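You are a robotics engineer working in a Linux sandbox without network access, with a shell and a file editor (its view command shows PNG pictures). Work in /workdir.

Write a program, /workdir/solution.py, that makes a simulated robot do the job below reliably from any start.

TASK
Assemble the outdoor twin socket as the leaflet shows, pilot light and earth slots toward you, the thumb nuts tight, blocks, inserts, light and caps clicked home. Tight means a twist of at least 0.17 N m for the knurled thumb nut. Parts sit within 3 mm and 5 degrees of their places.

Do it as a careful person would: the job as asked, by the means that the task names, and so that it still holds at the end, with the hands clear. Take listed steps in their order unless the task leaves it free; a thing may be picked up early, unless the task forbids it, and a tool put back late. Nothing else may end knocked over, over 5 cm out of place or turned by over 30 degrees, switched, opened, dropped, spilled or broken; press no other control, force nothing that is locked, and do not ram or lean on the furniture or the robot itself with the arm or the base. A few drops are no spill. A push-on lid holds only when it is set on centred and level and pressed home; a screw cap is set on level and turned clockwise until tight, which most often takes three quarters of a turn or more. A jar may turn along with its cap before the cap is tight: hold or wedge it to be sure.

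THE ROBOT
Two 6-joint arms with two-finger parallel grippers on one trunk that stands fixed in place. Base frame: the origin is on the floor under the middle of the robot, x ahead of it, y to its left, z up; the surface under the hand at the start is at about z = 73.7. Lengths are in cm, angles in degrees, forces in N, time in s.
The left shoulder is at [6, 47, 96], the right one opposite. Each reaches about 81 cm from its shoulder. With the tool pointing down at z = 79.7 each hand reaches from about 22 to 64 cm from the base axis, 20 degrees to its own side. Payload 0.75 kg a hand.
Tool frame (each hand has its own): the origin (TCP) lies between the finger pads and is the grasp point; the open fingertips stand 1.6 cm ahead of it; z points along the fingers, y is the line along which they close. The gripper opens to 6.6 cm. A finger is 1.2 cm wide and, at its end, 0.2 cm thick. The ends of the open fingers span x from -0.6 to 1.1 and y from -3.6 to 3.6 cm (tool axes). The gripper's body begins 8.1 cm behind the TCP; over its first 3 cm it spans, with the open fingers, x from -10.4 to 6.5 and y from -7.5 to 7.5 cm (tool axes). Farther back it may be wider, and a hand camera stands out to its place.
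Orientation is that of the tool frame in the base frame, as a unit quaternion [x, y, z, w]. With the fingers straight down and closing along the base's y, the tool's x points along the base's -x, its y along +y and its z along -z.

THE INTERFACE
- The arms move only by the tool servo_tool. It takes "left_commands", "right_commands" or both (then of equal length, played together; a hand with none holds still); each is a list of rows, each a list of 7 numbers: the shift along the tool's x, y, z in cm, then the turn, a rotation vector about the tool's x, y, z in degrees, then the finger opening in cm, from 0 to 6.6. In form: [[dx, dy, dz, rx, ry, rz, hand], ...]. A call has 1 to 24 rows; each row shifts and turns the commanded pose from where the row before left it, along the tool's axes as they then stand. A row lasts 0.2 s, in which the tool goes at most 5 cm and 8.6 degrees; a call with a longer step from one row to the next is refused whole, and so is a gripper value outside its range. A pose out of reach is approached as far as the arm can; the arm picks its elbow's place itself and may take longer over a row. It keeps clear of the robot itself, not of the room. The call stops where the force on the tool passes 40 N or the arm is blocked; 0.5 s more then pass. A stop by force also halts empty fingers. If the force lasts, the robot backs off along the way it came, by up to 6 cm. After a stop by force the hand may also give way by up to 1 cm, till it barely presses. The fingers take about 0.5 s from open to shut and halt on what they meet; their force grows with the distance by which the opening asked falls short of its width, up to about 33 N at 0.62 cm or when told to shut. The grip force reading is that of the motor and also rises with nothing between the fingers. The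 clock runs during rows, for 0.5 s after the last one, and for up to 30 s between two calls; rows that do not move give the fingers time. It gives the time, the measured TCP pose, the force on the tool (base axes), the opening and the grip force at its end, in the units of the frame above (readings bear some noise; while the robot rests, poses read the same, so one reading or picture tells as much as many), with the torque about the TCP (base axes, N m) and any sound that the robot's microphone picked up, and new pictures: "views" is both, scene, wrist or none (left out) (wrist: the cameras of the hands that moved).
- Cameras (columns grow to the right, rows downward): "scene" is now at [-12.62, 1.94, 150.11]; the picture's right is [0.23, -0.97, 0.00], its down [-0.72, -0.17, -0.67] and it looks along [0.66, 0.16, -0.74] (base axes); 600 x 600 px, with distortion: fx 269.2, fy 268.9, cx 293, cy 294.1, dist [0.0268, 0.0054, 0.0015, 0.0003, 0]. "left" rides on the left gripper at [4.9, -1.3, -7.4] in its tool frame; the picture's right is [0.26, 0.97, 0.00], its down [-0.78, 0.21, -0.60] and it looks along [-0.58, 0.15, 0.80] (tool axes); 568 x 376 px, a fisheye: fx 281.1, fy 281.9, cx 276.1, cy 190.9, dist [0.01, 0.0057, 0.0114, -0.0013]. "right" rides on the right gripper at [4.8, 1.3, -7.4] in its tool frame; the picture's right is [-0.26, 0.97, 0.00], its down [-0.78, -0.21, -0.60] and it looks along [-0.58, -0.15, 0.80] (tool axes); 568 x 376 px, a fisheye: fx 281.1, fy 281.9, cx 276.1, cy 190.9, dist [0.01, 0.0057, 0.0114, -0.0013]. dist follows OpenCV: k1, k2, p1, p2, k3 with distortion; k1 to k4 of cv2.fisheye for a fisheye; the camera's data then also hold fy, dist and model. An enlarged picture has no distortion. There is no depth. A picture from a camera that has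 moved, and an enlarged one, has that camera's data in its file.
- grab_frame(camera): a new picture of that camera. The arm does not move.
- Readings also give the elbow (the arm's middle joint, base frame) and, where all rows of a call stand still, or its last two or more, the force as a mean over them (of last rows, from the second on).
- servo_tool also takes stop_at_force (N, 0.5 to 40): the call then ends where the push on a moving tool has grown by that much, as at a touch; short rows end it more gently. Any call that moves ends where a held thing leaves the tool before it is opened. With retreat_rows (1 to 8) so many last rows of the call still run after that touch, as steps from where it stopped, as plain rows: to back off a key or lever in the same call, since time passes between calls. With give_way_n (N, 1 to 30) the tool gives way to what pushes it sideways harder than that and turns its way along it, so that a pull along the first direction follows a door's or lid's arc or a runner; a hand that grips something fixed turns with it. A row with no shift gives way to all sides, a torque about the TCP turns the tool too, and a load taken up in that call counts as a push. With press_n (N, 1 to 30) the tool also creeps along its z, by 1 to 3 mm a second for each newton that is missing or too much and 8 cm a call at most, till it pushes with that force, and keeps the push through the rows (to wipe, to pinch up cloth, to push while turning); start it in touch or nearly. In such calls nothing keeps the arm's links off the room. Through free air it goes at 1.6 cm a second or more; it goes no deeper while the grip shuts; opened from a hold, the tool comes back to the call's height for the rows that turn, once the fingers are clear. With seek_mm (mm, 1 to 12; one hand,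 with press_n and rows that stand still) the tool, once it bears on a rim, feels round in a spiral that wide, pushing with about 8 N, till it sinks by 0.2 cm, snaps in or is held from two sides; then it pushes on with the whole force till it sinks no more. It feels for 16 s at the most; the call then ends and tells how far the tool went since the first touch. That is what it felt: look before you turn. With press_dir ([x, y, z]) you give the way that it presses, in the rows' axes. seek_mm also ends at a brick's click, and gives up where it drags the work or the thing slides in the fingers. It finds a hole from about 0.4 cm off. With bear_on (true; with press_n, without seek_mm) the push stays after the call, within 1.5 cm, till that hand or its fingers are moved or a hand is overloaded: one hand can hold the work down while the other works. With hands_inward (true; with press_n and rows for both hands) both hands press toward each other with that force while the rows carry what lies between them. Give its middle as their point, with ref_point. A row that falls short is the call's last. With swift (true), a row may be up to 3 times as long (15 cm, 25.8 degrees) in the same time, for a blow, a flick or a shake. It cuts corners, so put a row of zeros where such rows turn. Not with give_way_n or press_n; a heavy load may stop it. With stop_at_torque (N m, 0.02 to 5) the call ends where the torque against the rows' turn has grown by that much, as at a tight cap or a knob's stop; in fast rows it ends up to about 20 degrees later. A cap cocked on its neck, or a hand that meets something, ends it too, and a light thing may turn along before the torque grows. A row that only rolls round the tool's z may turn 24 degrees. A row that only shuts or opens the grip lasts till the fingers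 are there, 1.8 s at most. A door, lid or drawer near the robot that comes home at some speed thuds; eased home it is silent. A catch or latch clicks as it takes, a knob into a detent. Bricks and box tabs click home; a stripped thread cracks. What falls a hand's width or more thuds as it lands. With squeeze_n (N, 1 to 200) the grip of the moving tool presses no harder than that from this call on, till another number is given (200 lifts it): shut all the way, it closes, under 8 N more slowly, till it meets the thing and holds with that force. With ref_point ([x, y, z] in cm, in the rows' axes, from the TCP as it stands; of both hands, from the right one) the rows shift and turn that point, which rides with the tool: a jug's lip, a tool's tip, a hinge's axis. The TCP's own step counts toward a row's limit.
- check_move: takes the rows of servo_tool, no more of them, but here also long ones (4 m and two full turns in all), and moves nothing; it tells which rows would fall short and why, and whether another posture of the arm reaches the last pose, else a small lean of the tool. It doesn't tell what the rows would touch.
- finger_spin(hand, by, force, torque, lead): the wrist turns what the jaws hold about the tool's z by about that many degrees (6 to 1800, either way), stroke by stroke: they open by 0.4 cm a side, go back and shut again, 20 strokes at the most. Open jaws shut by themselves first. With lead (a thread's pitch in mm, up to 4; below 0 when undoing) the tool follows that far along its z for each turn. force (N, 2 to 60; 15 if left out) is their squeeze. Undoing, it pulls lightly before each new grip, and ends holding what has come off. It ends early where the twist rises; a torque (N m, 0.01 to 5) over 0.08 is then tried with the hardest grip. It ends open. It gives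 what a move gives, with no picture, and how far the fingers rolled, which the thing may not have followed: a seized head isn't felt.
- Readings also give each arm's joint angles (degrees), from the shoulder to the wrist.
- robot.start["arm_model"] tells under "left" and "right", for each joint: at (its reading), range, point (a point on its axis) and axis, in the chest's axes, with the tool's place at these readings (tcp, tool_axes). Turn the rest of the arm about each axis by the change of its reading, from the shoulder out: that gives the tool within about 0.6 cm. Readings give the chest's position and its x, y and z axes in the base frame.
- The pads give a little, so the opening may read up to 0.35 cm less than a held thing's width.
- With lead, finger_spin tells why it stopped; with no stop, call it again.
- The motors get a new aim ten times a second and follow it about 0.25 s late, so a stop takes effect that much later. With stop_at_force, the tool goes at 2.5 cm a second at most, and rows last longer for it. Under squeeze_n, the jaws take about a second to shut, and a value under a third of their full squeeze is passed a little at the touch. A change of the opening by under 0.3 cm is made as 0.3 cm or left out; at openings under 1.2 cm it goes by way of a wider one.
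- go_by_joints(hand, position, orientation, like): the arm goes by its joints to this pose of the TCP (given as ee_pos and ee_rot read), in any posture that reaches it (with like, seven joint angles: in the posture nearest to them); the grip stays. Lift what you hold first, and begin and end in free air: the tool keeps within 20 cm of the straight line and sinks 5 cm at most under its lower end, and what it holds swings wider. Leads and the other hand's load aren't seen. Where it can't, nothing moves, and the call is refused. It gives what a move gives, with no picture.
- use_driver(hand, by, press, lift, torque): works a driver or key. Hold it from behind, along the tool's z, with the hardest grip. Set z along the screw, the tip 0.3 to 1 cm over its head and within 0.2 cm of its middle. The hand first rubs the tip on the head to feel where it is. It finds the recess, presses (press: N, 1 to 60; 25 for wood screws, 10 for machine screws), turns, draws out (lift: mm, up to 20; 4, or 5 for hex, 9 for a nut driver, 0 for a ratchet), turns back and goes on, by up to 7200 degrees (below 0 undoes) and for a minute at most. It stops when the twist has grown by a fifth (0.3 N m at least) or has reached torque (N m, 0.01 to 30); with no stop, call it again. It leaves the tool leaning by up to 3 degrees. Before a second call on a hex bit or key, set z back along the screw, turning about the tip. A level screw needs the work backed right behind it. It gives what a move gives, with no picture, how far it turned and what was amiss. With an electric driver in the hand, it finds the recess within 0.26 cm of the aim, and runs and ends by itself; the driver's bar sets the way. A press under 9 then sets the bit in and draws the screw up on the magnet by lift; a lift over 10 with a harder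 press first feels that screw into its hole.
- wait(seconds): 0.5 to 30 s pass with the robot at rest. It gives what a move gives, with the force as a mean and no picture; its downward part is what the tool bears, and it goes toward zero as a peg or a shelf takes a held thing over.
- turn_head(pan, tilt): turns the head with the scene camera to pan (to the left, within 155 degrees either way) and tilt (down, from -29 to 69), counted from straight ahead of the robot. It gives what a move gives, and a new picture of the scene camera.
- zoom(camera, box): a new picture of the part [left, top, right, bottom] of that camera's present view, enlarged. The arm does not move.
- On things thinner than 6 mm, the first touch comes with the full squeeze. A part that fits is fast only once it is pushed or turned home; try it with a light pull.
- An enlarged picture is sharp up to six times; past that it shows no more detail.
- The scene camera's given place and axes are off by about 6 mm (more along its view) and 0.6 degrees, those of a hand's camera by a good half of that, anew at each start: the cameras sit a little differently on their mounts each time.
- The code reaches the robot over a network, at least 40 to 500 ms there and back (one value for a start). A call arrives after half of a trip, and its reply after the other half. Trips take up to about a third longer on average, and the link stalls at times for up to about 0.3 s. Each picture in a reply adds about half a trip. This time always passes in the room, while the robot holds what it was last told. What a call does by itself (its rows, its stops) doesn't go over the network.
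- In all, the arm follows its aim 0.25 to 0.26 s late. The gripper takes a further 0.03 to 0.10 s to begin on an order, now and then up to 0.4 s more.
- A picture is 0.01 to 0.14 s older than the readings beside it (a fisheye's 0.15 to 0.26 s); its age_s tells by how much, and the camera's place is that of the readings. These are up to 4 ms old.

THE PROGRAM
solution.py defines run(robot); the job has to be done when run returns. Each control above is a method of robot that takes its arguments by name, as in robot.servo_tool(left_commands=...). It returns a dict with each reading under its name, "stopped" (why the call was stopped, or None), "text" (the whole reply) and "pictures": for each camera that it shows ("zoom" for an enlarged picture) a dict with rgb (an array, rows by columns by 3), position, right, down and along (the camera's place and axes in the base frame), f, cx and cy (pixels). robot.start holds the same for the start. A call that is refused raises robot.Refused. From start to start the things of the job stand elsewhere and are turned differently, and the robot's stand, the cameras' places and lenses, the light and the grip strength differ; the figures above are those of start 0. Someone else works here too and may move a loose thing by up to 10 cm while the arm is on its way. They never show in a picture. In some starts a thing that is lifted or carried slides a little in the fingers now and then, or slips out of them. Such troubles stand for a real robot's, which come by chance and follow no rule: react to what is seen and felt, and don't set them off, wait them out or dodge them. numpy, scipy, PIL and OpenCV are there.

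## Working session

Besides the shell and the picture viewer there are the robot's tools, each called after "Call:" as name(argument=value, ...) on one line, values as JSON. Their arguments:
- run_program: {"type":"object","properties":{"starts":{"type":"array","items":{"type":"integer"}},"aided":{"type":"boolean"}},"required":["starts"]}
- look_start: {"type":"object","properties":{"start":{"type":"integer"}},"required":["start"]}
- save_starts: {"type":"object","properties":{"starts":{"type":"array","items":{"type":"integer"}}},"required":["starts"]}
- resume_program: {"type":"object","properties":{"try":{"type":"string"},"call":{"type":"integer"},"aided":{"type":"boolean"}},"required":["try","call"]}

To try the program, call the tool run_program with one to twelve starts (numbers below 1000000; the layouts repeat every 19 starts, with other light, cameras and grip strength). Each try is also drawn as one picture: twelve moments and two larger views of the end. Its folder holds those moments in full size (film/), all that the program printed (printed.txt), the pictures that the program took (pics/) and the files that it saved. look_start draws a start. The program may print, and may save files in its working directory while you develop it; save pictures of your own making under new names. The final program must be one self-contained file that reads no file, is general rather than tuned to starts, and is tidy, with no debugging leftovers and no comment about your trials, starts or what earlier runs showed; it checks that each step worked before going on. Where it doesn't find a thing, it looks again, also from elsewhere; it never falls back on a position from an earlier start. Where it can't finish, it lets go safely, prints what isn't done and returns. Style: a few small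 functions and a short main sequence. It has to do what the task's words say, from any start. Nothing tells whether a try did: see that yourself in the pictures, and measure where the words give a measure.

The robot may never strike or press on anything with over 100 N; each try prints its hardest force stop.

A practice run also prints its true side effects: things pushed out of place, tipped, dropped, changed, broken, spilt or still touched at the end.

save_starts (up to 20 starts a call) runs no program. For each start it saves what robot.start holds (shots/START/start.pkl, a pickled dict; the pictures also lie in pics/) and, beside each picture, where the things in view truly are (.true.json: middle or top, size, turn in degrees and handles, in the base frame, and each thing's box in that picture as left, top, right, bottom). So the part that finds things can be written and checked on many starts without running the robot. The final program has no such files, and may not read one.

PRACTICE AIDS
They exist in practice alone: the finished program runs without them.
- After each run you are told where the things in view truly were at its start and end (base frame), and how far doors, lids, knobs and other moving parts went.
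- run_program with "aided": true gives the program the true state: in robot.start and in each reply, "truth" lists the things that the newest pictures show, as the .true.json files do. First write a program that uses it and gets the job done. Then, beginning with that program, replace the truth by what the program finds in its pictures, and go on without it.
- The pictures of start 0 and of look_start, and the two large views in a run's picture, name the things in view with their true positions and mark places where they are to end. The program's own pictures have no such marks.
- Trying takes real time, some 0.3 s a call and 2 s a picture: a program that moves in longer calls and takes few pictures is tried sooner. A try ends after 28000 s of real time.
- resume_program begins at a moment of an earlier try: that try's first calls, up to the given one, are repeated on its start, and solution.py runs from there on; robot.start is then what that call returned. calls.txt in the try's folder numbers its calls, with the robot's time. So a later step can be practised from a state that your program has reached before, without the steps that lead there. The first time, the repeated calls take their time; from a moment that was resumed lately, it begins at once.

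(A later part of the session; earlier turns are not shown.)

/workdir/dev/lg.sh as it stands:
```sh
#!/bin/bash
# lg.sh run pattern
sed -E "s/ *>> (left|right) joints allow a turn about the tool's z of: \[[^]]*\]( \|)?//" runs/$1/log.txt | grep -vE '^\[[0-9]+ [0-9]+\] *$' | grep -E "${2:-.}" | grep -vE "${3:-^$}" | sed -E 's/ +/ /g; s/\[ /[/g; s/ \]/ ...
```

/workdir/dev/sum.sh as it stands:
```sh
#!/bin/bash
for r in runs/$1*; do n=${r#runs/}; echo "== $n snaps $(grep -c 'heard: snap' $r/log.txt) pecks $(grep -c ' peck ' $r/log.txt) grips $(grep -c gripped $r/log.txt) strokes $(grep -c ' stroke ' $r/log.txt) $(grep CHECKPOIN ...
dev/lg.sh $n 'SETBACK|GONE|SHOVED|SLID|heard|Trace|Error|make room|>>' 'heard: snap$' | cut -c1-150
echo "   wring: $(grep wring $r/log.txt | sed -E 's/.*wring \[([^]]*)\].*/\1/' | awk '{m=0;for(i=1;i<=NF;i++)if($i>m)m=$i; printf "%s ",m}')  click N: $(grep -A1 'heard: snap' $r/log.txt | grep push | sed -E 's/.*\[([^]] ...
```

```bash
cd /workdir; dev/sum.sh 025
```

```text
== 025_start104 snaps 8 pecks 17 grips 24 strokes 55 [945 1786] CHECKPOINT 15 cap cpu 192
[424 772] >> stopped in row 18 (left hand): the torque grew by the amount asked; the commanded pose is now the measured one
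[569 1067] >> stopped in row 11 (right hand): the torque grew by the amount asked; the commanded pose is now the measured one
[668 1278] >> stopped in row 16 (left hand): the torque grew by the amount asked; the commanded pose is now the measured one
[777 1508] >> stopped in row 11 (right hand): the torque grew by the amount asked; the commanded pose is now the measured one
   wring: 0.38 0.36 0.37 0.35   click N: 23 22 16 20 18 15 26 24 
== 025_start105 snaps 2 pecks 5 grips 6 strokes 0 [207 409] CHECKPOINT 2 green block cpu 74
[70 167] #027_held 0.74 [-0.1 -0.06 0.08 10.55 -0.06 -8.55] n 247 w 4.47 SLID
[213 426] SETBACK no grasp takes it to its place 
[234 454] SETBACK no grasp takes it to its place 
[255 482] SETBACK no grasp takes it to its place 
[276 510] SETBACK no grasp takes it to its place 
[297 538] SETBACK no grasp takes it to its place 
[318 565] SETBACK no grasp takes it to its place 
[339 593] SETBACK no grasp takes it to its place 
[360 620] SETBACK no grasp takes it to its place 
[381 647] SETBACK no grasp takes it to its place 
[402 674] SETBACK no grasp takes it to its place 
   wring:   click N: 17 17 
== 025_start106 snaps 8 pecks 20 grips 25 strokes 72 [1098 2321] CHECKPOINT 15 cap cpu 208
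[130 289] #038_held 0.70 [-0.02 0.02 0.25 0.01 4.5 -0.08] n 209 w 2.55 SLID
[493 1041] >> stopped in row 21 (left hand): the torque grew by the amount asked; the commanded pose is now the measured one
[663 1407] >> stopped in row 3 (right hand): the torque grew by the amount asked; the commanded pose is now the measured one
[826 1754] >> stopped in row 3 (left hand): the torque grew by the amount asked; the commanded pose is now the measured one
[948 2034] >> stopped in row 6 (right hand): the torque grew by the amount asked; the commanded pose is now the measured one
[1029 2180] SHOVED 0.60 0.71 [0.08 0.01 -0.02 -0.02 -0.38 0.09]
   wring: 0.32 0.28 0.26 0.27   click N: 15 22 20 16 20 15 22 17 
== 025_start107 snaps 8 pecks 17 grips 28 strokes 46 [1031 1915] CHECKPOINT 15 cap cpu 216
[469 859] >> stopped in row 21 (left hand): the torque grew by the amount asked; the commanded pose is now the measured one
[493 903] >> stopped in row 4 (right hand): the held thing left the tool; the commanded pose is now the measured one
[493 903] SETBACK stopped in row 4 (right hand): the held thing left the tool; the commanded pose is now the measured one 
[506 915] GONE nut [-4.37 -14.96 3.26] True
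[522 946] SETBACK it is not where it was 
[651 1199] >> stopped in row 3 (right hand): the torque grew by the amount asked; the commanded pose is now the measured one
[750 1400] >> stopped in row 17 (left hand): the torque grew by the amount asked; the commanded pose is now the measured one
[823 1569] >> stopped in row 14 (right hand): the torque grew by the amount asked; the commanded pose is now the measured one
[902 1706] >> stopped in row 5 (left hand): the held thing left the tool; the commanded pose is now the measured one
[902 1706] SETBACK stopped in row 5 (left hand): the held thing left the tool; the commanded pose is now the measured one 
[918 1731] SETBACK it is not where it was 
[969 1817] #280_held 0.82 [-0.02 0.03 0.01 7.53 -0.07 3.24] n 93 w 1.41 SLID
   wring: 0.38 0.39 0.37 0.37   click N: 20 16 21 23 22 18 16 
== 025_start109 snaps 8 pecks 16 grips 23 strokes 53 [931 1931] CHECKPOINT 15 cap cpu 190
[410 846] >> stopped in row 17 (left hand): the torque grew by the amount asked; the commanded pose is now the measured one
[562 1172] >> stopped in row 11 (left hand): the torque grew by the amount asked; the commanded pose is now the measured one
[657 1389] >> stopped in row 21 (left hand): the torque grew by the amount asked; the commanded pose is now the measured one
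[761 1622] >> stopped in row 5 (right hand): the torque grew by the amount asked; the commanded pose is now the measured one
   wring: 0.33 0.34 0.3 0.3   click N: 21 22 21 18 23 15 20 24 
== 025_start110 snaps 8 pecks 50 grips 24 strokes 57 [1146 2424] CHECKPOINT 15 cap cpu 239
[414 891] >> stopped in row 6 (left hand): the torque grew by the amount asked; the commanded pose is now the measured one
[539 1184] >> stopped in row 12 (right hand): the torque grew by the amount asked; the commanded pose is now the measured one
[558 1223] SETBACK it is not where it was 
[569 1234] GONE nut [-6.2 -35.98 0.08] False
[581 1250] GONE nut [-2.52 -36.45 0.] False
[635 1376] >> heard: thud | stopped in row 6 (left hand): the held thing left the tool; the commanded pose is now the measured one
[635 1376] SETBACK stopped in row 6 (left hand): the held thing left the tool; the commanded pose is now the measured one 
[655 1408] SETBACK it is not where it was 
[677 1447] SETBACK it is not where it was 
[688 1459] GONE nut [-4.73 9.3 8.39] False
[823 1785] >> stopped in row 3 (left hand): the torque grew by the amount asked; the commanded pose is now the measured one
[901 1978] >> stopped in row 3 (right hand): the torque grew by the amount asked; the commanded pose is now the measured one
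[1060 2270] SETBACK it does not go in 
   wring: 0.38 0.32 0.39 0.25   click N: 29 26 22 21 20 17 21 24 
== 025_start111 snaps 8 pecks 20 grips 27 strokes 62 [1104 1914] CHECKPOINT 15 cap cpu 226
[73 153] >> stopped in row 5 (left hand): the held thing left the tool; the commanded pose is now the measured one
[73 153] SETBACK the held thing left the tool; the commanded pose is now the measured one
[74 154] >> stopped in row 1 (left hand): the held thing left the tool; the commanded pose is now the measured one
[94 165] GONE insert [9.86 1.94 3.99] True
[135 247] #034_held 0.70 [0.02 0.03 0.03 12.26 0.08 -7.08] n 175 w 5.73 SLID
[550 943] >> stopped in row 17 (left hand): the torque grew by the amount asked; the commanded pose is now the measured one
[708 1236] >> stopped in row 2 (right hand): the torque grew by the amount asked; the commanded pose is now the measured one
[840 1465] >> stopped in row 7 (left hand): the torque grew by the amount asked; the commanded pose is now the measured one
[948 1660] >> stopped in row 4 (right hand): the torque grew by the amount asked; the commanded pose is now the measured one
   wring: 0.32 0.22 0.25 0.27 0.33   click N: 18 21 22 20 22 15 18 17 
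== 025_start112 snaps 8 pecks 51 grips 29 strokes 53 [1221 2215] CHECKPOINT 15 cap cpu 249
[147 288] SETBACK it is not where it was 
[447 792] >> stopped in row 6 (left hand): the torque grew by the amount asked; the commanded pose is now the measured one
[488 898] >> stopped in row 17 (left hand): the torque grew by the amount asked; the commanded pose is now the measured one
[610 1147] >> stopped in row 4 (right hand): the torque grew by the amount asked; the commanded pose is now the measured one
[747 1416] >> stopped in row 13 (left hand): the torque grew by the amount asked; the commanded pose is now the measured one
[758 1433] >> stopped in row 4 (left hand): the held thing left the tool; the commanded pose is now the measured one
[791 1485] SHOVED 0.49 0.61 [-0.9 0.08 0.02 0.12 5.91 1.45]
[791 1485] SETBACK the box has tipped 
[812 1515] SETBACK no grasp takes it to its place 
[848 1576] SETBACK it is not in its seat 
[880 1626] SHOVED 0.54 0.67 [-0.12 -0.03 -0.02 -0.48 1.71 0.28]
[883 1629] SHOVED 0.59 0.69 [-0.27 -0.12 -0.1 -0.3 1.67 0.54]
[884 1631] >> stopped in row 3 (right hand): the torque grew by the amount asked; the commanded pose is now the measured one
[929 1747] >> stopped in row 21 (right hand): the torque grew by the amount asked; the commanded pose is now the measured one
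[1060 1978] #310_held 0.66 [0.14 0.05 -0.21 7.73 1.81 1.75] n 105 w 1.36 SLID
[1085 2016] SHOVED 0.47 0.59 [-0.28 0.01 -0.08 0.13 2.59 0.66]
[1095 2029] SHOVED 0.48 0.60 [-0.52 0.02 -0.12 -0.03 2.75 -0.13]
[1105 2042] SHOVED 0.50 0.62 [-0.43 0.03 -0.15 0.14 2.48 0.13]
[1114 2055] SHOVED 0.49 0.60 [-0.42 0.03 -0.13 0.26 2.45 0.14]
[1123 2067] SHOVED 0.50 0.61 [-0.42 -0.06 -0.05 -0.09 2.3 -0.46]
[1132 2078] SHOVED 0.51 0.61 [-0.31 0.1 -0.21 0.12 2.37 0.26]
[1140 2090] SETBACK it does not go in 
[1145 2098] #327_held 0.70 [-0.2 -0.06 0.29 3.76 -7.52 0.46] n 74 w 1.20 SLID
[1241 2251] SHOVED 0.50 0.60 [-0.21 -0.01 0. -0.37 1.86 0.14]
[1249 2262] SHOVED 0.53 0.63 [-0.34 -0.09 0.22 -0.43 1.98 0.01]
   wring: 0.32 0.38 0.32 0.33   click N: 21 23 20 20 20 20 17 16 
== 025_start113 snaps 8 pecks 19 grips 27 strokes 65 [1086 1872] CHECKPOINT 15 cap cpu 220
[72 141] #027_held 0.85 [-0.11 -0.01 0.03 6.94 0.38 3.48] n 89 w 3.22 SLID
[121 217] #036_held 0.83 [-0.3 0.03 0.61 0.17 -3.71 -0.36] n 143 w 2.50 SLID
[385 636] >> stopped in row 4 (left hand): the held thing left the tool; the commanded pose is now the measured one
[385 636] SETBACK stopped in row 4 (left hand): the held thing left the tool; the commanded pose is now the measured one 
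[400 647] GONE panel [4.66 17.65 11.09] True
[639 1115] >> stopped in row 4 (right hand): the torque grew by the amount asked; the commanded pose is now the measured one
[788 1391] >> stopped in row 3 (left hand): the torque grew by the amount asked; the commanded pose is now the measured one
[901 1592] >> stopped in row 8 (right hand): the torque grew by the amount asked; the commanded pose is now the measured one
   wring: 0.37 0.31 0.27 0.26   click N: 22 21 22 22 20 18 24 21 
```

```bash
cd /workdir; dev/lg.sh 025_start105 . 'settle|_box|_fingers' | awk -F'[][ ]' '$2<=240' | cut -c1-170 | grep -vE 'push|limp|eased|peck|seen'; ls runs/025_start105/state
```

```text
[9 10] jig [54.07 3.04 74.82 -0.1 -0.29 -3.86] 0.83 leaflet [21.6 -14. -1. 0. 0. 7.]
[18 10] found panel [5.05 24.03 2.22] tilt 0 score 0.44
[18 10] found gasket [-10.03 24. 1.45] tilt 0 score 0.51
[18 10] found red block [-18.3 -30.75 0.8] tilt 90 score 0.31
[18 10] found blue block [-13.41 -23.04 0.81] tilt 89 score 0.34
[18 10] found green block [-17.31 -25.1 0.8] tilt 90 score 0.44
[18 10] found nut [0.04 -26.04 0.64] tilt 0 score 0.51
[18 10] found nut [0.04 -31.04 0.64] tilt 0 score 0.50
[18 10] found nut [-13.07 -0.59 0.63] tilt 0 score 0.48
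[18 10] found nut [11.17 -30.05 0.65] tilt 0 score 0.46
[18 10] found cap [-16.53 7.05 1.24] tilt 0 score 0.52
[18 10] found cap [-14.94 -7.29 1.26] tilt 0 score 0.52
[18 10] found insert [11.34 -22.33 1.7] tilt 0 score 0.55
[18 10] found insert [11.54 -4.7 1.69] tilt 0 score 0.48
[18 10] found light [-4.4 -34.56 0.73] tilt 89 score 0.24
[18 10] found grommet [-8.06 -12. 1.54] tilt 0 score 0.49
[18 10] found grommet [1.4 -38.73 0.59] tilt 179 score 0.30
[37 86] calibrated left [53.42 2.93 74.26 0.01 -0.03 -3.66] [0.17 0. -0.19 -0.65 0.38 1.05] [-0.09 0.25 -0.49 0.17 -0.41 -0.22]
[57 132] calibrated right [53.57 3.05 74.31 -0.05 -0.07 -4.26] [0.09 -0.21 0.05 0.5 -0.93 4.21] [0.22 -0.16 -0.12 -0.11 0. -0.1]
[57 132] threatened [('insert', array([11.54, -4.7 , 1.69]), np.float64(16.2))]
[60 145] #025_examine insert tilt 0 [0.5 0.88 0.32 0.67 0.26 0.59]
[60 145] plan right cost 22.5 take 16.3 w 4.60 tilt 49 skew [-9. -0. 10.] [33. 68. 43. 31. 25. -25.]
[64 159] #026_pick 0.84 270 [0.02 -0.07 0. -0.27 0.08 0.36]
[68 165] gripped 4.47 of 4.60 force 32.70 off [-0.02 -0. 0.06 -0. -0.27 0.]
[70 167] #027_held 0.74 [-0.1 -0.06 0.08 10.55 -0.06 -8.55] n 247 w 4.47 SLID
[70 167] place 43 96 6.50 [2. -16. 0. 0. 0. -75.] [19. 58. 64. 57. 64. -97.]
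[74 174] #028_held 0.77 [0.01 0. -0.01 -0.03 0.03 -0.15] n 248 w 4.47 
[76 177] put [0.02 -0.01 0.08]
[79 182] threatened []
[79 182] CHECKPOINT 0 blue block cpu 57
[82 186] #029_examine blue block tilt 90 [0.42 0.79 0.23 0.56 0.22 0.47]
[82 186] plan right cost 21.9 take 0.2 w 2.60 tilt 9 skew [0. 0. -0.] [41. 40. 90. -1. 60. -5.]
[85 192] #030_pick 0.83 180 [-0.02 0.03 0.05 0.16 -0. -0.18]
[88 197] gripped 2.52 of 2.60 force 32.30 off [-0.03 0. -0.03 -0. -0.07 0.]
[90 199] #031_held 0.85 [-0.01 -0. 0.03 -0.06 0.34 -0.03] n 123 w 2.52 
[90 199] place 169 2 21.72 [-12.04 -22.4 0.8 23.51 87.75 -23.51] [34. 38. 93. 9. 54. 58.]
[94 205] #032_held 0.84 [-0.01 0. -0.02 0.03 -1.08 -0.1] n 122 w 2.52 
[96 208] put [0.02 0.05 0.07]
[101 214] #033_examine blue block tilt 89 [0.44 0.86 0.22 0.48 0.15 0.52]
[101 214] plan right cost 18.6 take 3.6 w 2.60 tilt 47 skew [-0. -0. 0.] [22. 55. 73. 38. 86. -143.]
[104 222] #034_pick 0.80 293 [0.03 -0.01 0.1 -0.36 -0.31 -0.45]
[107 227] gripped 2.52 of 2.60 force 32.70 off [-0.04 -0. -0.09 0. -0.09 0.]
[109 228] #035_held 0.71 [-0.06 0.01 0.03 -0.73 -0.15 0.02] n 223 w 2.52 
[109 228] place 48 2 14.98 [-14. -15. 0. 0. 0. -60.] [62. 61. 57. -34. 91. -50.]
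[113 235] #036_held 0.78 [0.01 -0. -0.01 -0.09 0.14 -0.05] n 223 w 2.52 
[115 239] put [0.06 -0.02 0.03]
[122 249] #037_examine blue block tilt 0 [0.54 0.84 0.45 0.88 0.38 0.78]
[122 249] plan left cost 9.8 take 1.6 w 2.60 tilt 30 skew [-0. -0. 0.] [-60. 59. 55. -2. 36. 5.]
[128 268] #038_pick 0.84 258 [-0.34 -0.08 -0.12 -0.02 -0.22 0.26]
[131 274] gripped 2.52 of 2.60 force 33.10 off [-0.01 0. -0.12 -0. 0.14 0.]
[133 275] #039_held 0.79 [0.03 -0. -0.05 0.38 0.19 0.29] n 228 w 2.52 
[133 275] place 0 2 8.19 [0. 0. 0.41 0. 0. 0.] [-50. 60. 51. 29. 51. -62.]
[137 283] #040_held 0.60 [0. -0. -0.02 0.32 0.34 0.35] n 229 w 2.52 
[140 287] #042_held 0.00 [-0. -0. 0. -0. 0. 0.] n 0 w 2.52 
[143 292] >> heard: snap
[148 298] #045_inspect blue block 0.68 270 0.38 [0. -0.02 0.03 0.14 -0.59 1.11]
[148 298] STEP 0 True
[148 298] CHECKPOINT 1 red block cpu 66
[154 315] #046_examine red block tilt 90 [0.41 0.82 0.22 0.56 0.2 0.46]
[154 315] plan right cost 23.9 take 1.7 w 2.60 tilt 45 skew [0. -0. -0.] [33. 51. 81. 6. 94. 2.]
[157 322] #047_pick 0.81 258 [0.03 0.06 0.12 -0.1 -0.69 -0.29]
[160 326] gripped 2.52 of 2.60 force 33.10 off [0.06 0. 0.03 0. 0.33 -0.]
[162 328] #048_held 0.81 [0.01 -0.01 0.01 0.23 -0.39 -0.08] n 223 w 2.52 
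[162 328] place 75 2 22.14 [-9. 2. 0. 0. 0. 30.] [61. 55. 69. -57. 30. 76.]
[166 337] #049_held 0.80 [0.01 0. -0.01 -0.18 -0.08 -0.09] n 223 w 2.52 
[168 341] put [0.1 0.14 -0.02]
[178 365] #050_examine red block tilt 0 [0.51 0.79 0.29 0.63 0.12 0.46]
[178 365] plan left cost 11.6 take 0.9 w 2.60 tilt 12 skew [0. 0. -0.] [-51. 55. 59. 14. 64. -84.]
[181 370] #051_pick 0.77 293 [0.03 -0.05 0.04 0.13 -0.13 0.24]
[184 376] gripped 2.52 of 2.60 force 33.20 off [-0.03 -0. 0.04 0. -0.03 0.]
[186 378] #052_held 0.74 [-0.04 0. -0.09 0.43 -0.34 -0.18] n 225 w 2.52 
[186 378] place 0 2 10.77 [0. 4.4 0.41 0. 0. 0.] [-42. 65. 38. 9. 68. -42.]
[190 385] #053_held 0.72 [0.02 0.01 0.12 -0.34 -0.08 0.04] n 227 w 2.52 
[199 398] #055_held 0.68 [0.03 -0.02 -0.05 0.18 0.6 0.3] n 203 w 2.52 
[202 403] >> heard: snap
[207 409] #058_inspect red block 0.66 293 0.25 [0.11 0.01 -0.05 0.1 -1.6 -0.23]
[207 409] STEP 1 True
[207 409] CHECKPOINT 2 green block cpu 74
[213 426] #059_examine green block tilt 89 [0.46 0.73 0.21 0.52 0.1 0.44]
[213 426] SETBACK no grasp takes it to its place 
[234 454] #060_examine green block tilt 89 [0.49 0.76 0.23 0.53 0.11 0.45]
[234 454] SETBACK no grasp takes it to its place 
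148.pkl
207.pkl
79.pkl
```

```bash
cd /workdir; dev/lg.sh 025_start112 . 'settle' | awk -F'[][ ]' '$2>=735 && $2<=890' | sed -E 's/T \[.* P/P/' | cut -c1-170
```

```text
[737 1393] stroke False False [0.19 0.11 -0.06 -0.09 -0.04 -149.05] [-5.9 4.1 -0.1] [-0.03 -0.1 0.02] 2.04
[740 1398] #221_box 0.82 156 [0.03 0.01 0. -0.1 -0.21 0.01]
[740 1398] #222_inspect nut 0.73 104 0.38 [0.18 0.03 -0.09 0.93 -0.58 0.03]
[740 1398] truth P [48.0, 1.5, 82.6] -86.0 0
[742 1404] stroke False False [0.24 0.15 -0.16 0.15 0.06 -149.23] [-5.5 5.4 0.1] [0.03 -0.15 0.03] 2.04
[745 1410] #223_box 0.81 157 [0. -0.03 -0.01 -0.11 -0.15 -0.09]
[745 1410] #224_inspect nut 0.73 104 0.38 [0.18 0.03 -0.14 0.92 -0.9 0.03]
[745 1410] truth P [47.9, 1.5, 82.6] -87.0 0
[747 1416] >> stopped in row 13 (left hand): the torque grew by the amount asked; the commanded pose is now the measured one
[747 1416] stroke True False [0.16 -0. -0.03 0.68 -0.14 -112.91] [2.6 -1.5 3.4] [0. 0.1 -0.32] 2.05
[750 1421] #225_box 0.83 152 [0.03 -0. -0.01 -0.1 -0.25 -0.04]
[750 1421] #226_inspect nut 0.73 105 0.38 [0.17 0.03 -0.14 0.47 -0.97 0.04]
[750 1421] truth P [48.0, 1.5, 82.6] -86.0 0
[758 1433] >> stopped in row 4 (left hand): the held thing left the tool; the commanded pose is now the measured one
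[758 1433] wring [0.19 0.32 0.18 0.04 -0.01] 0.00
[758 1433] stroke False True [-0.06 0.37 -0.07 -0.03 0.44 -74.4] [-1.6 -0.9 1.5] [0.03 0.09 -0.01] 0.00
[760 1436] STEP 9 True
[760 1436] CHECKPOINT 10 nut cpu 166
[766 1449] #227_examine nut tilt 0 [0.43 0.78 0.22 0.48 0.2 0.57]
[766 1449] plan right cost 7.6 take 0.4 w 2.20 tilt 0 skew [-0. 0. -0.] [16. 23. 122. -1. 34. -35.]
[768 1454] #228_pick 0.73 103 [0.01 0.04 -0.04 0.07 0.02 -0.]
[771 1458] gripped 2.05 of 2.20 force 32.20 off [0.11 0. 0.03 -0. 0.44 0.]
[773 1460] #229_held 0.80 [0. -0.02 -0.01 -0.14 -1.2 0.02] n 64 w 2.05 
[773 1460] place 8 24 7.30 [-4.1 -7.6 7.1 0. 0. 120.] [48. 48. 56. -3. 75. -122.]
[777 1466] #230_held 0.72 [-0. -0.01 0.02 -0.02 -0.28 0.01] n 65 w 2.05 
[777 1466] #231_box 0.51 349 [0.73 -0.28 0.6 0.18 -0.02 -0.94]
[779 1470] peck [0.05 0.09 0.25] [-0.08 0.28 -0.] [-3. -3.2 8.]
[780 1470] #232_held 0.65 [0.08 0. -0.08 0.16 -4.51 0.01] n 72 w 2.05 
[780 1470] #233_box 0.53 307 [-0.1 -0.02 0.01 0.1 0.08 0.26]
[780 1470] seen [0.05 -0.17 0.34 2.99 -3.02 -0.2] P [48.4, 1.4, 83.2] -86.0 7
[782 1474] peck [0.16 0.09 0.3] [3.37 -2.68 0.72] [-2.8 -3.2 5.1]
[783 1474] #234_held 0.66 [-0.05 0. -0.01 -0.3 -1.52 -0.04] n 77 w 2.07 
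[783 1474] #235_box 0.52 311 [-0.03 0.04 0.03 0.13 0.05 0.26]
[783 1474] seen [0.05 -0.13 0.3 4.66 -3.54 0.53] P [48.4, 1.3, 83.2] -86.0 7
[785 1478] peck [-0.09 0.09 0.29] [5.03 -3.42 0.54] [-6.1 -6.1 5.6]
[786 1478] #236_held 0.67 [-0.03 -0.01 0.02 0.24 -0.65 0.04] n 72 w 2.05 
[786 1478] #237_box 0.54 304 [-0.16 -0.01 0.03 0.13 0.12 -0.28]
[786 1478] seen [0.09 -0.09 0.26 5.33 -4.04 0.76] P [48.3, 1.3, 83.2] -86.0 7
[788 1483] peck [0.07 0.05 0.25] [5.24 -3.8 0.15] [-1.4 -1.8 5.2]
[789 1483] #238_held 0.61 [-0.09 0. -0.05 -0.04 -0.9 -0.01] n 72 w 2.05 
[789 1483] #239_box 0.53 306 [-0.14 0.05 0.03 0.14 0.09 0.31]
[789 1483] seen [0.03 -0.08 0.29 5.9 -4.42 -0.08] P [48.2, 1.3, 83.2] -86.0 7
[791 1485] #240_held 0.66 [-0.05 0.01 0.03 0.48 -1.27 0.05] n 78 w 2.07 
[791 1485] SHOVED 0.49 0.61 [-0.9 0.08 0.02 0.12 5.91 1.45]
[791 1485] SETBACK the box has tipped 
[795 1493] #241_held 0.73 [0.01 -0.01 -0.05 -0.23 0.31 -0.02] n 79 w 2.07 
[797 1496] put [0.07 0.08 -0.26]
[798 1497] limp [-11.34 -38.78 -0.9] [-0.9 -0.8 -0.7] [0. -0.02 -0.01]
[812 1515] #242_examine nut tilt 1 [0.39 0.79 0.21 0.48 0.16 0.51]
[812 1515] SETBACK no grasp takes it to its place 
[824 1541] #243_examine nut tilt 0 [0.37 0.76 0.21 0.48 0.15 0.53]
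[824 1541] plan right cost 14.4 take 6.3 w 2.20 tilt 0 skew [-0. -0. 0.] [16. 23. 122. -1. 34. 10.]
[828 1548] #244_pick 0.74 102 [0. 0. 0.01 0.07 0.01 0.02]
[831 1553] gripped 2.05 of 2.20 force 32.90 off [0.06 -0. -0.13 0. 0.36 0.]
[833 1555] #245_held 0.79 [-0.01 -0.02 0.01 0.02 -1.11 0.01] n 64 w 2.05 
[833 1555] place 12 24 8.09 [-4.05 -7.62 7.47 -9.2 0.19 -178.31] [46. 52. 46. 2. 85. -141.]
[837 1562] #246_held 0.79 [0.01 0. 0.19 0.1 -0.63 0.] n 68 w 2.03 
[837 1562] #247_box 0.59 378 [-0.62 0.01 0.1 0.07 0.45 0.66]
[839 1565] peck [0.08 -0.05 -0.01] [0.62 -0.37 -0.04] [-3.8 -5. 3.1]
[840 1565] #248_held 0.65 [-0. -0. 0.01 0.14 -0.19 0.01] n 68 w 2.03 
[840 1565] #249_box 0.61 320 [-0.12 0.02 -0.02 0.12 0.13 0.15]
[840 1565] seen [-0.15 0.05 0.02 0.46 -0.55 -0.15] P [47.6, 1.3, 83.2] -86.0 8
[842 1569] peck [0.1 0.04 0.02] [0.29 -0.93 0.09] [-3.3 -4.6 3.3]
[843 1569] #250_held 0.68 [-0.01 0. 0.02 -0.02 -0.43 -0.] n 69 w 2.03 
[843 1569] #251_box 0.60 323 [-0.04 0. 0. 0.15 0.13 0.03]
[843 1569] seen [-0.09 -0.05 0.01 0.31 -1.36 0.06] P [47.6, 1.3, 83.2] -86.0 8
[844 1573] first stroke 80 [-0.07 0.09 0.53 -0.16 0.12 -69.78] [-5.1 -4.2 1.] [0.04 -0.01 -0.01]
[845 1573] limp [-3.73 -7.71 9.01] [4.1 3.3 -0.4] [-0.06 0.06 0.]
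[848 1576] #252_box 0.58 490 [-0.03 0.1 -0.06 0.13 0.17 -0.85]
[848 1576] #253_inspect nut 0.43 102 0.04 [0.81 -0.45 0.23 3.17 4.46 0.]
[848 1576] SETBACK it is not in its seat 
[862 1598] #254_box 0.54 700 [-0.1 0. -0.07 -0.04 0.19 -0.35]
[862 1598] #255_inspect nut 0.30 104 -0.14 [-0.11 -0.22 -0.16 3.8 -2.49 0.01]
[864 1600] #256_examine nut tilt 90 [0.17 0.44 0.15 0.41 0.15 0.45]
[868 1607] #257_examine nut tilt 56 [0.36 0.64 0.29 0.49 0.29 0.51]
[868 1607] plan right cost 8.6 take 1.7 w 2.20 tilt 27 skew [-0. 0. -0.] [36. 55. 46. 26. 86. 49.]
[871 1613] #258_pick 0.47 91 [-0.57 0.24 0.03 -0.41 -0.06 0.24]
[874 1617] gripped 2.05 of 2.20 force 32.80 off [-0.07 0. -0.1 -0. -0. -0.]
[876 1619] #259_held 0.72 [0.02 -0.02 -0.3 0.51 -7.64 -0.3] n 67 w 2.05 
[876 1619] place 8 24 6.83 [-4.05 -7.62 7.47 6.29 3.46 121.32] [38. 50. 54. 25. 80. -92.]
[880 1626] #260_held 0.78 [0. -0. 0. 0.08 0.11 -0.04] n 67 w 2.05 
[880 1626] SHOVED 0.54 0.67 [-0.12 -0.03 -0.02 -0.48 1.71 0.28]
[880 1626] #261_box 0.67 364 [-0.12 -0.03 -0.02 -0.48 1.71 0.28]
[882 1629] peck [0.05 -0.06 -0.07] [0.55 -0.14 0.09] [-3.5 -4.5 3.9]
[883 1629] #262_held 0.71 [-0.06 -0.02 0.09 -1.49 -1.4 0.57] n 67 w 2.05 
[883 1629] SHOVED 0.59 0.69 [-0.27 -0.12 -0.1 -0.3 1.67 0.54]
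[883 1629] #263_box 0.69 274 [-0.27 -0.12 -0.1 -0.3 1.67 0.54]
[883 1629] seen [0.12 -0.05 -0.15 2.08 -1.58 -0.26] P [47.7, 1.3, 83.2] -86.0 8
[884 1631] >> stopped in row 3 (right hand): the torque grew by the amount asked; the commanded pose is now the measured one
[884 1631] first stroke 170 [0.26 0.11 0.35 1.44 -0.82 -0.33] [-3.8 -2.2 -2.5] [-0.03 -0.12 -0.08]
[885 1632] limp [-4.25 -7.43 8.4] [-4.6 -2.8 -2.8] [0. -0.18 -0.11]
[888 1635] #264_box 0.55 496 [-0.16 -0.08 -0.12 -0.3 0.47 -1.18]
[888 1635] #265_inspect nut 0.74 103 0.38 [-0.03 0.15 0.37 0.42 3.57 -0.33]
[888 1635] arc right 315 tilt 5.91 [46. 51. 47. 3. 85. -155. 46. 51. 47. 3. 85. 160.]
```

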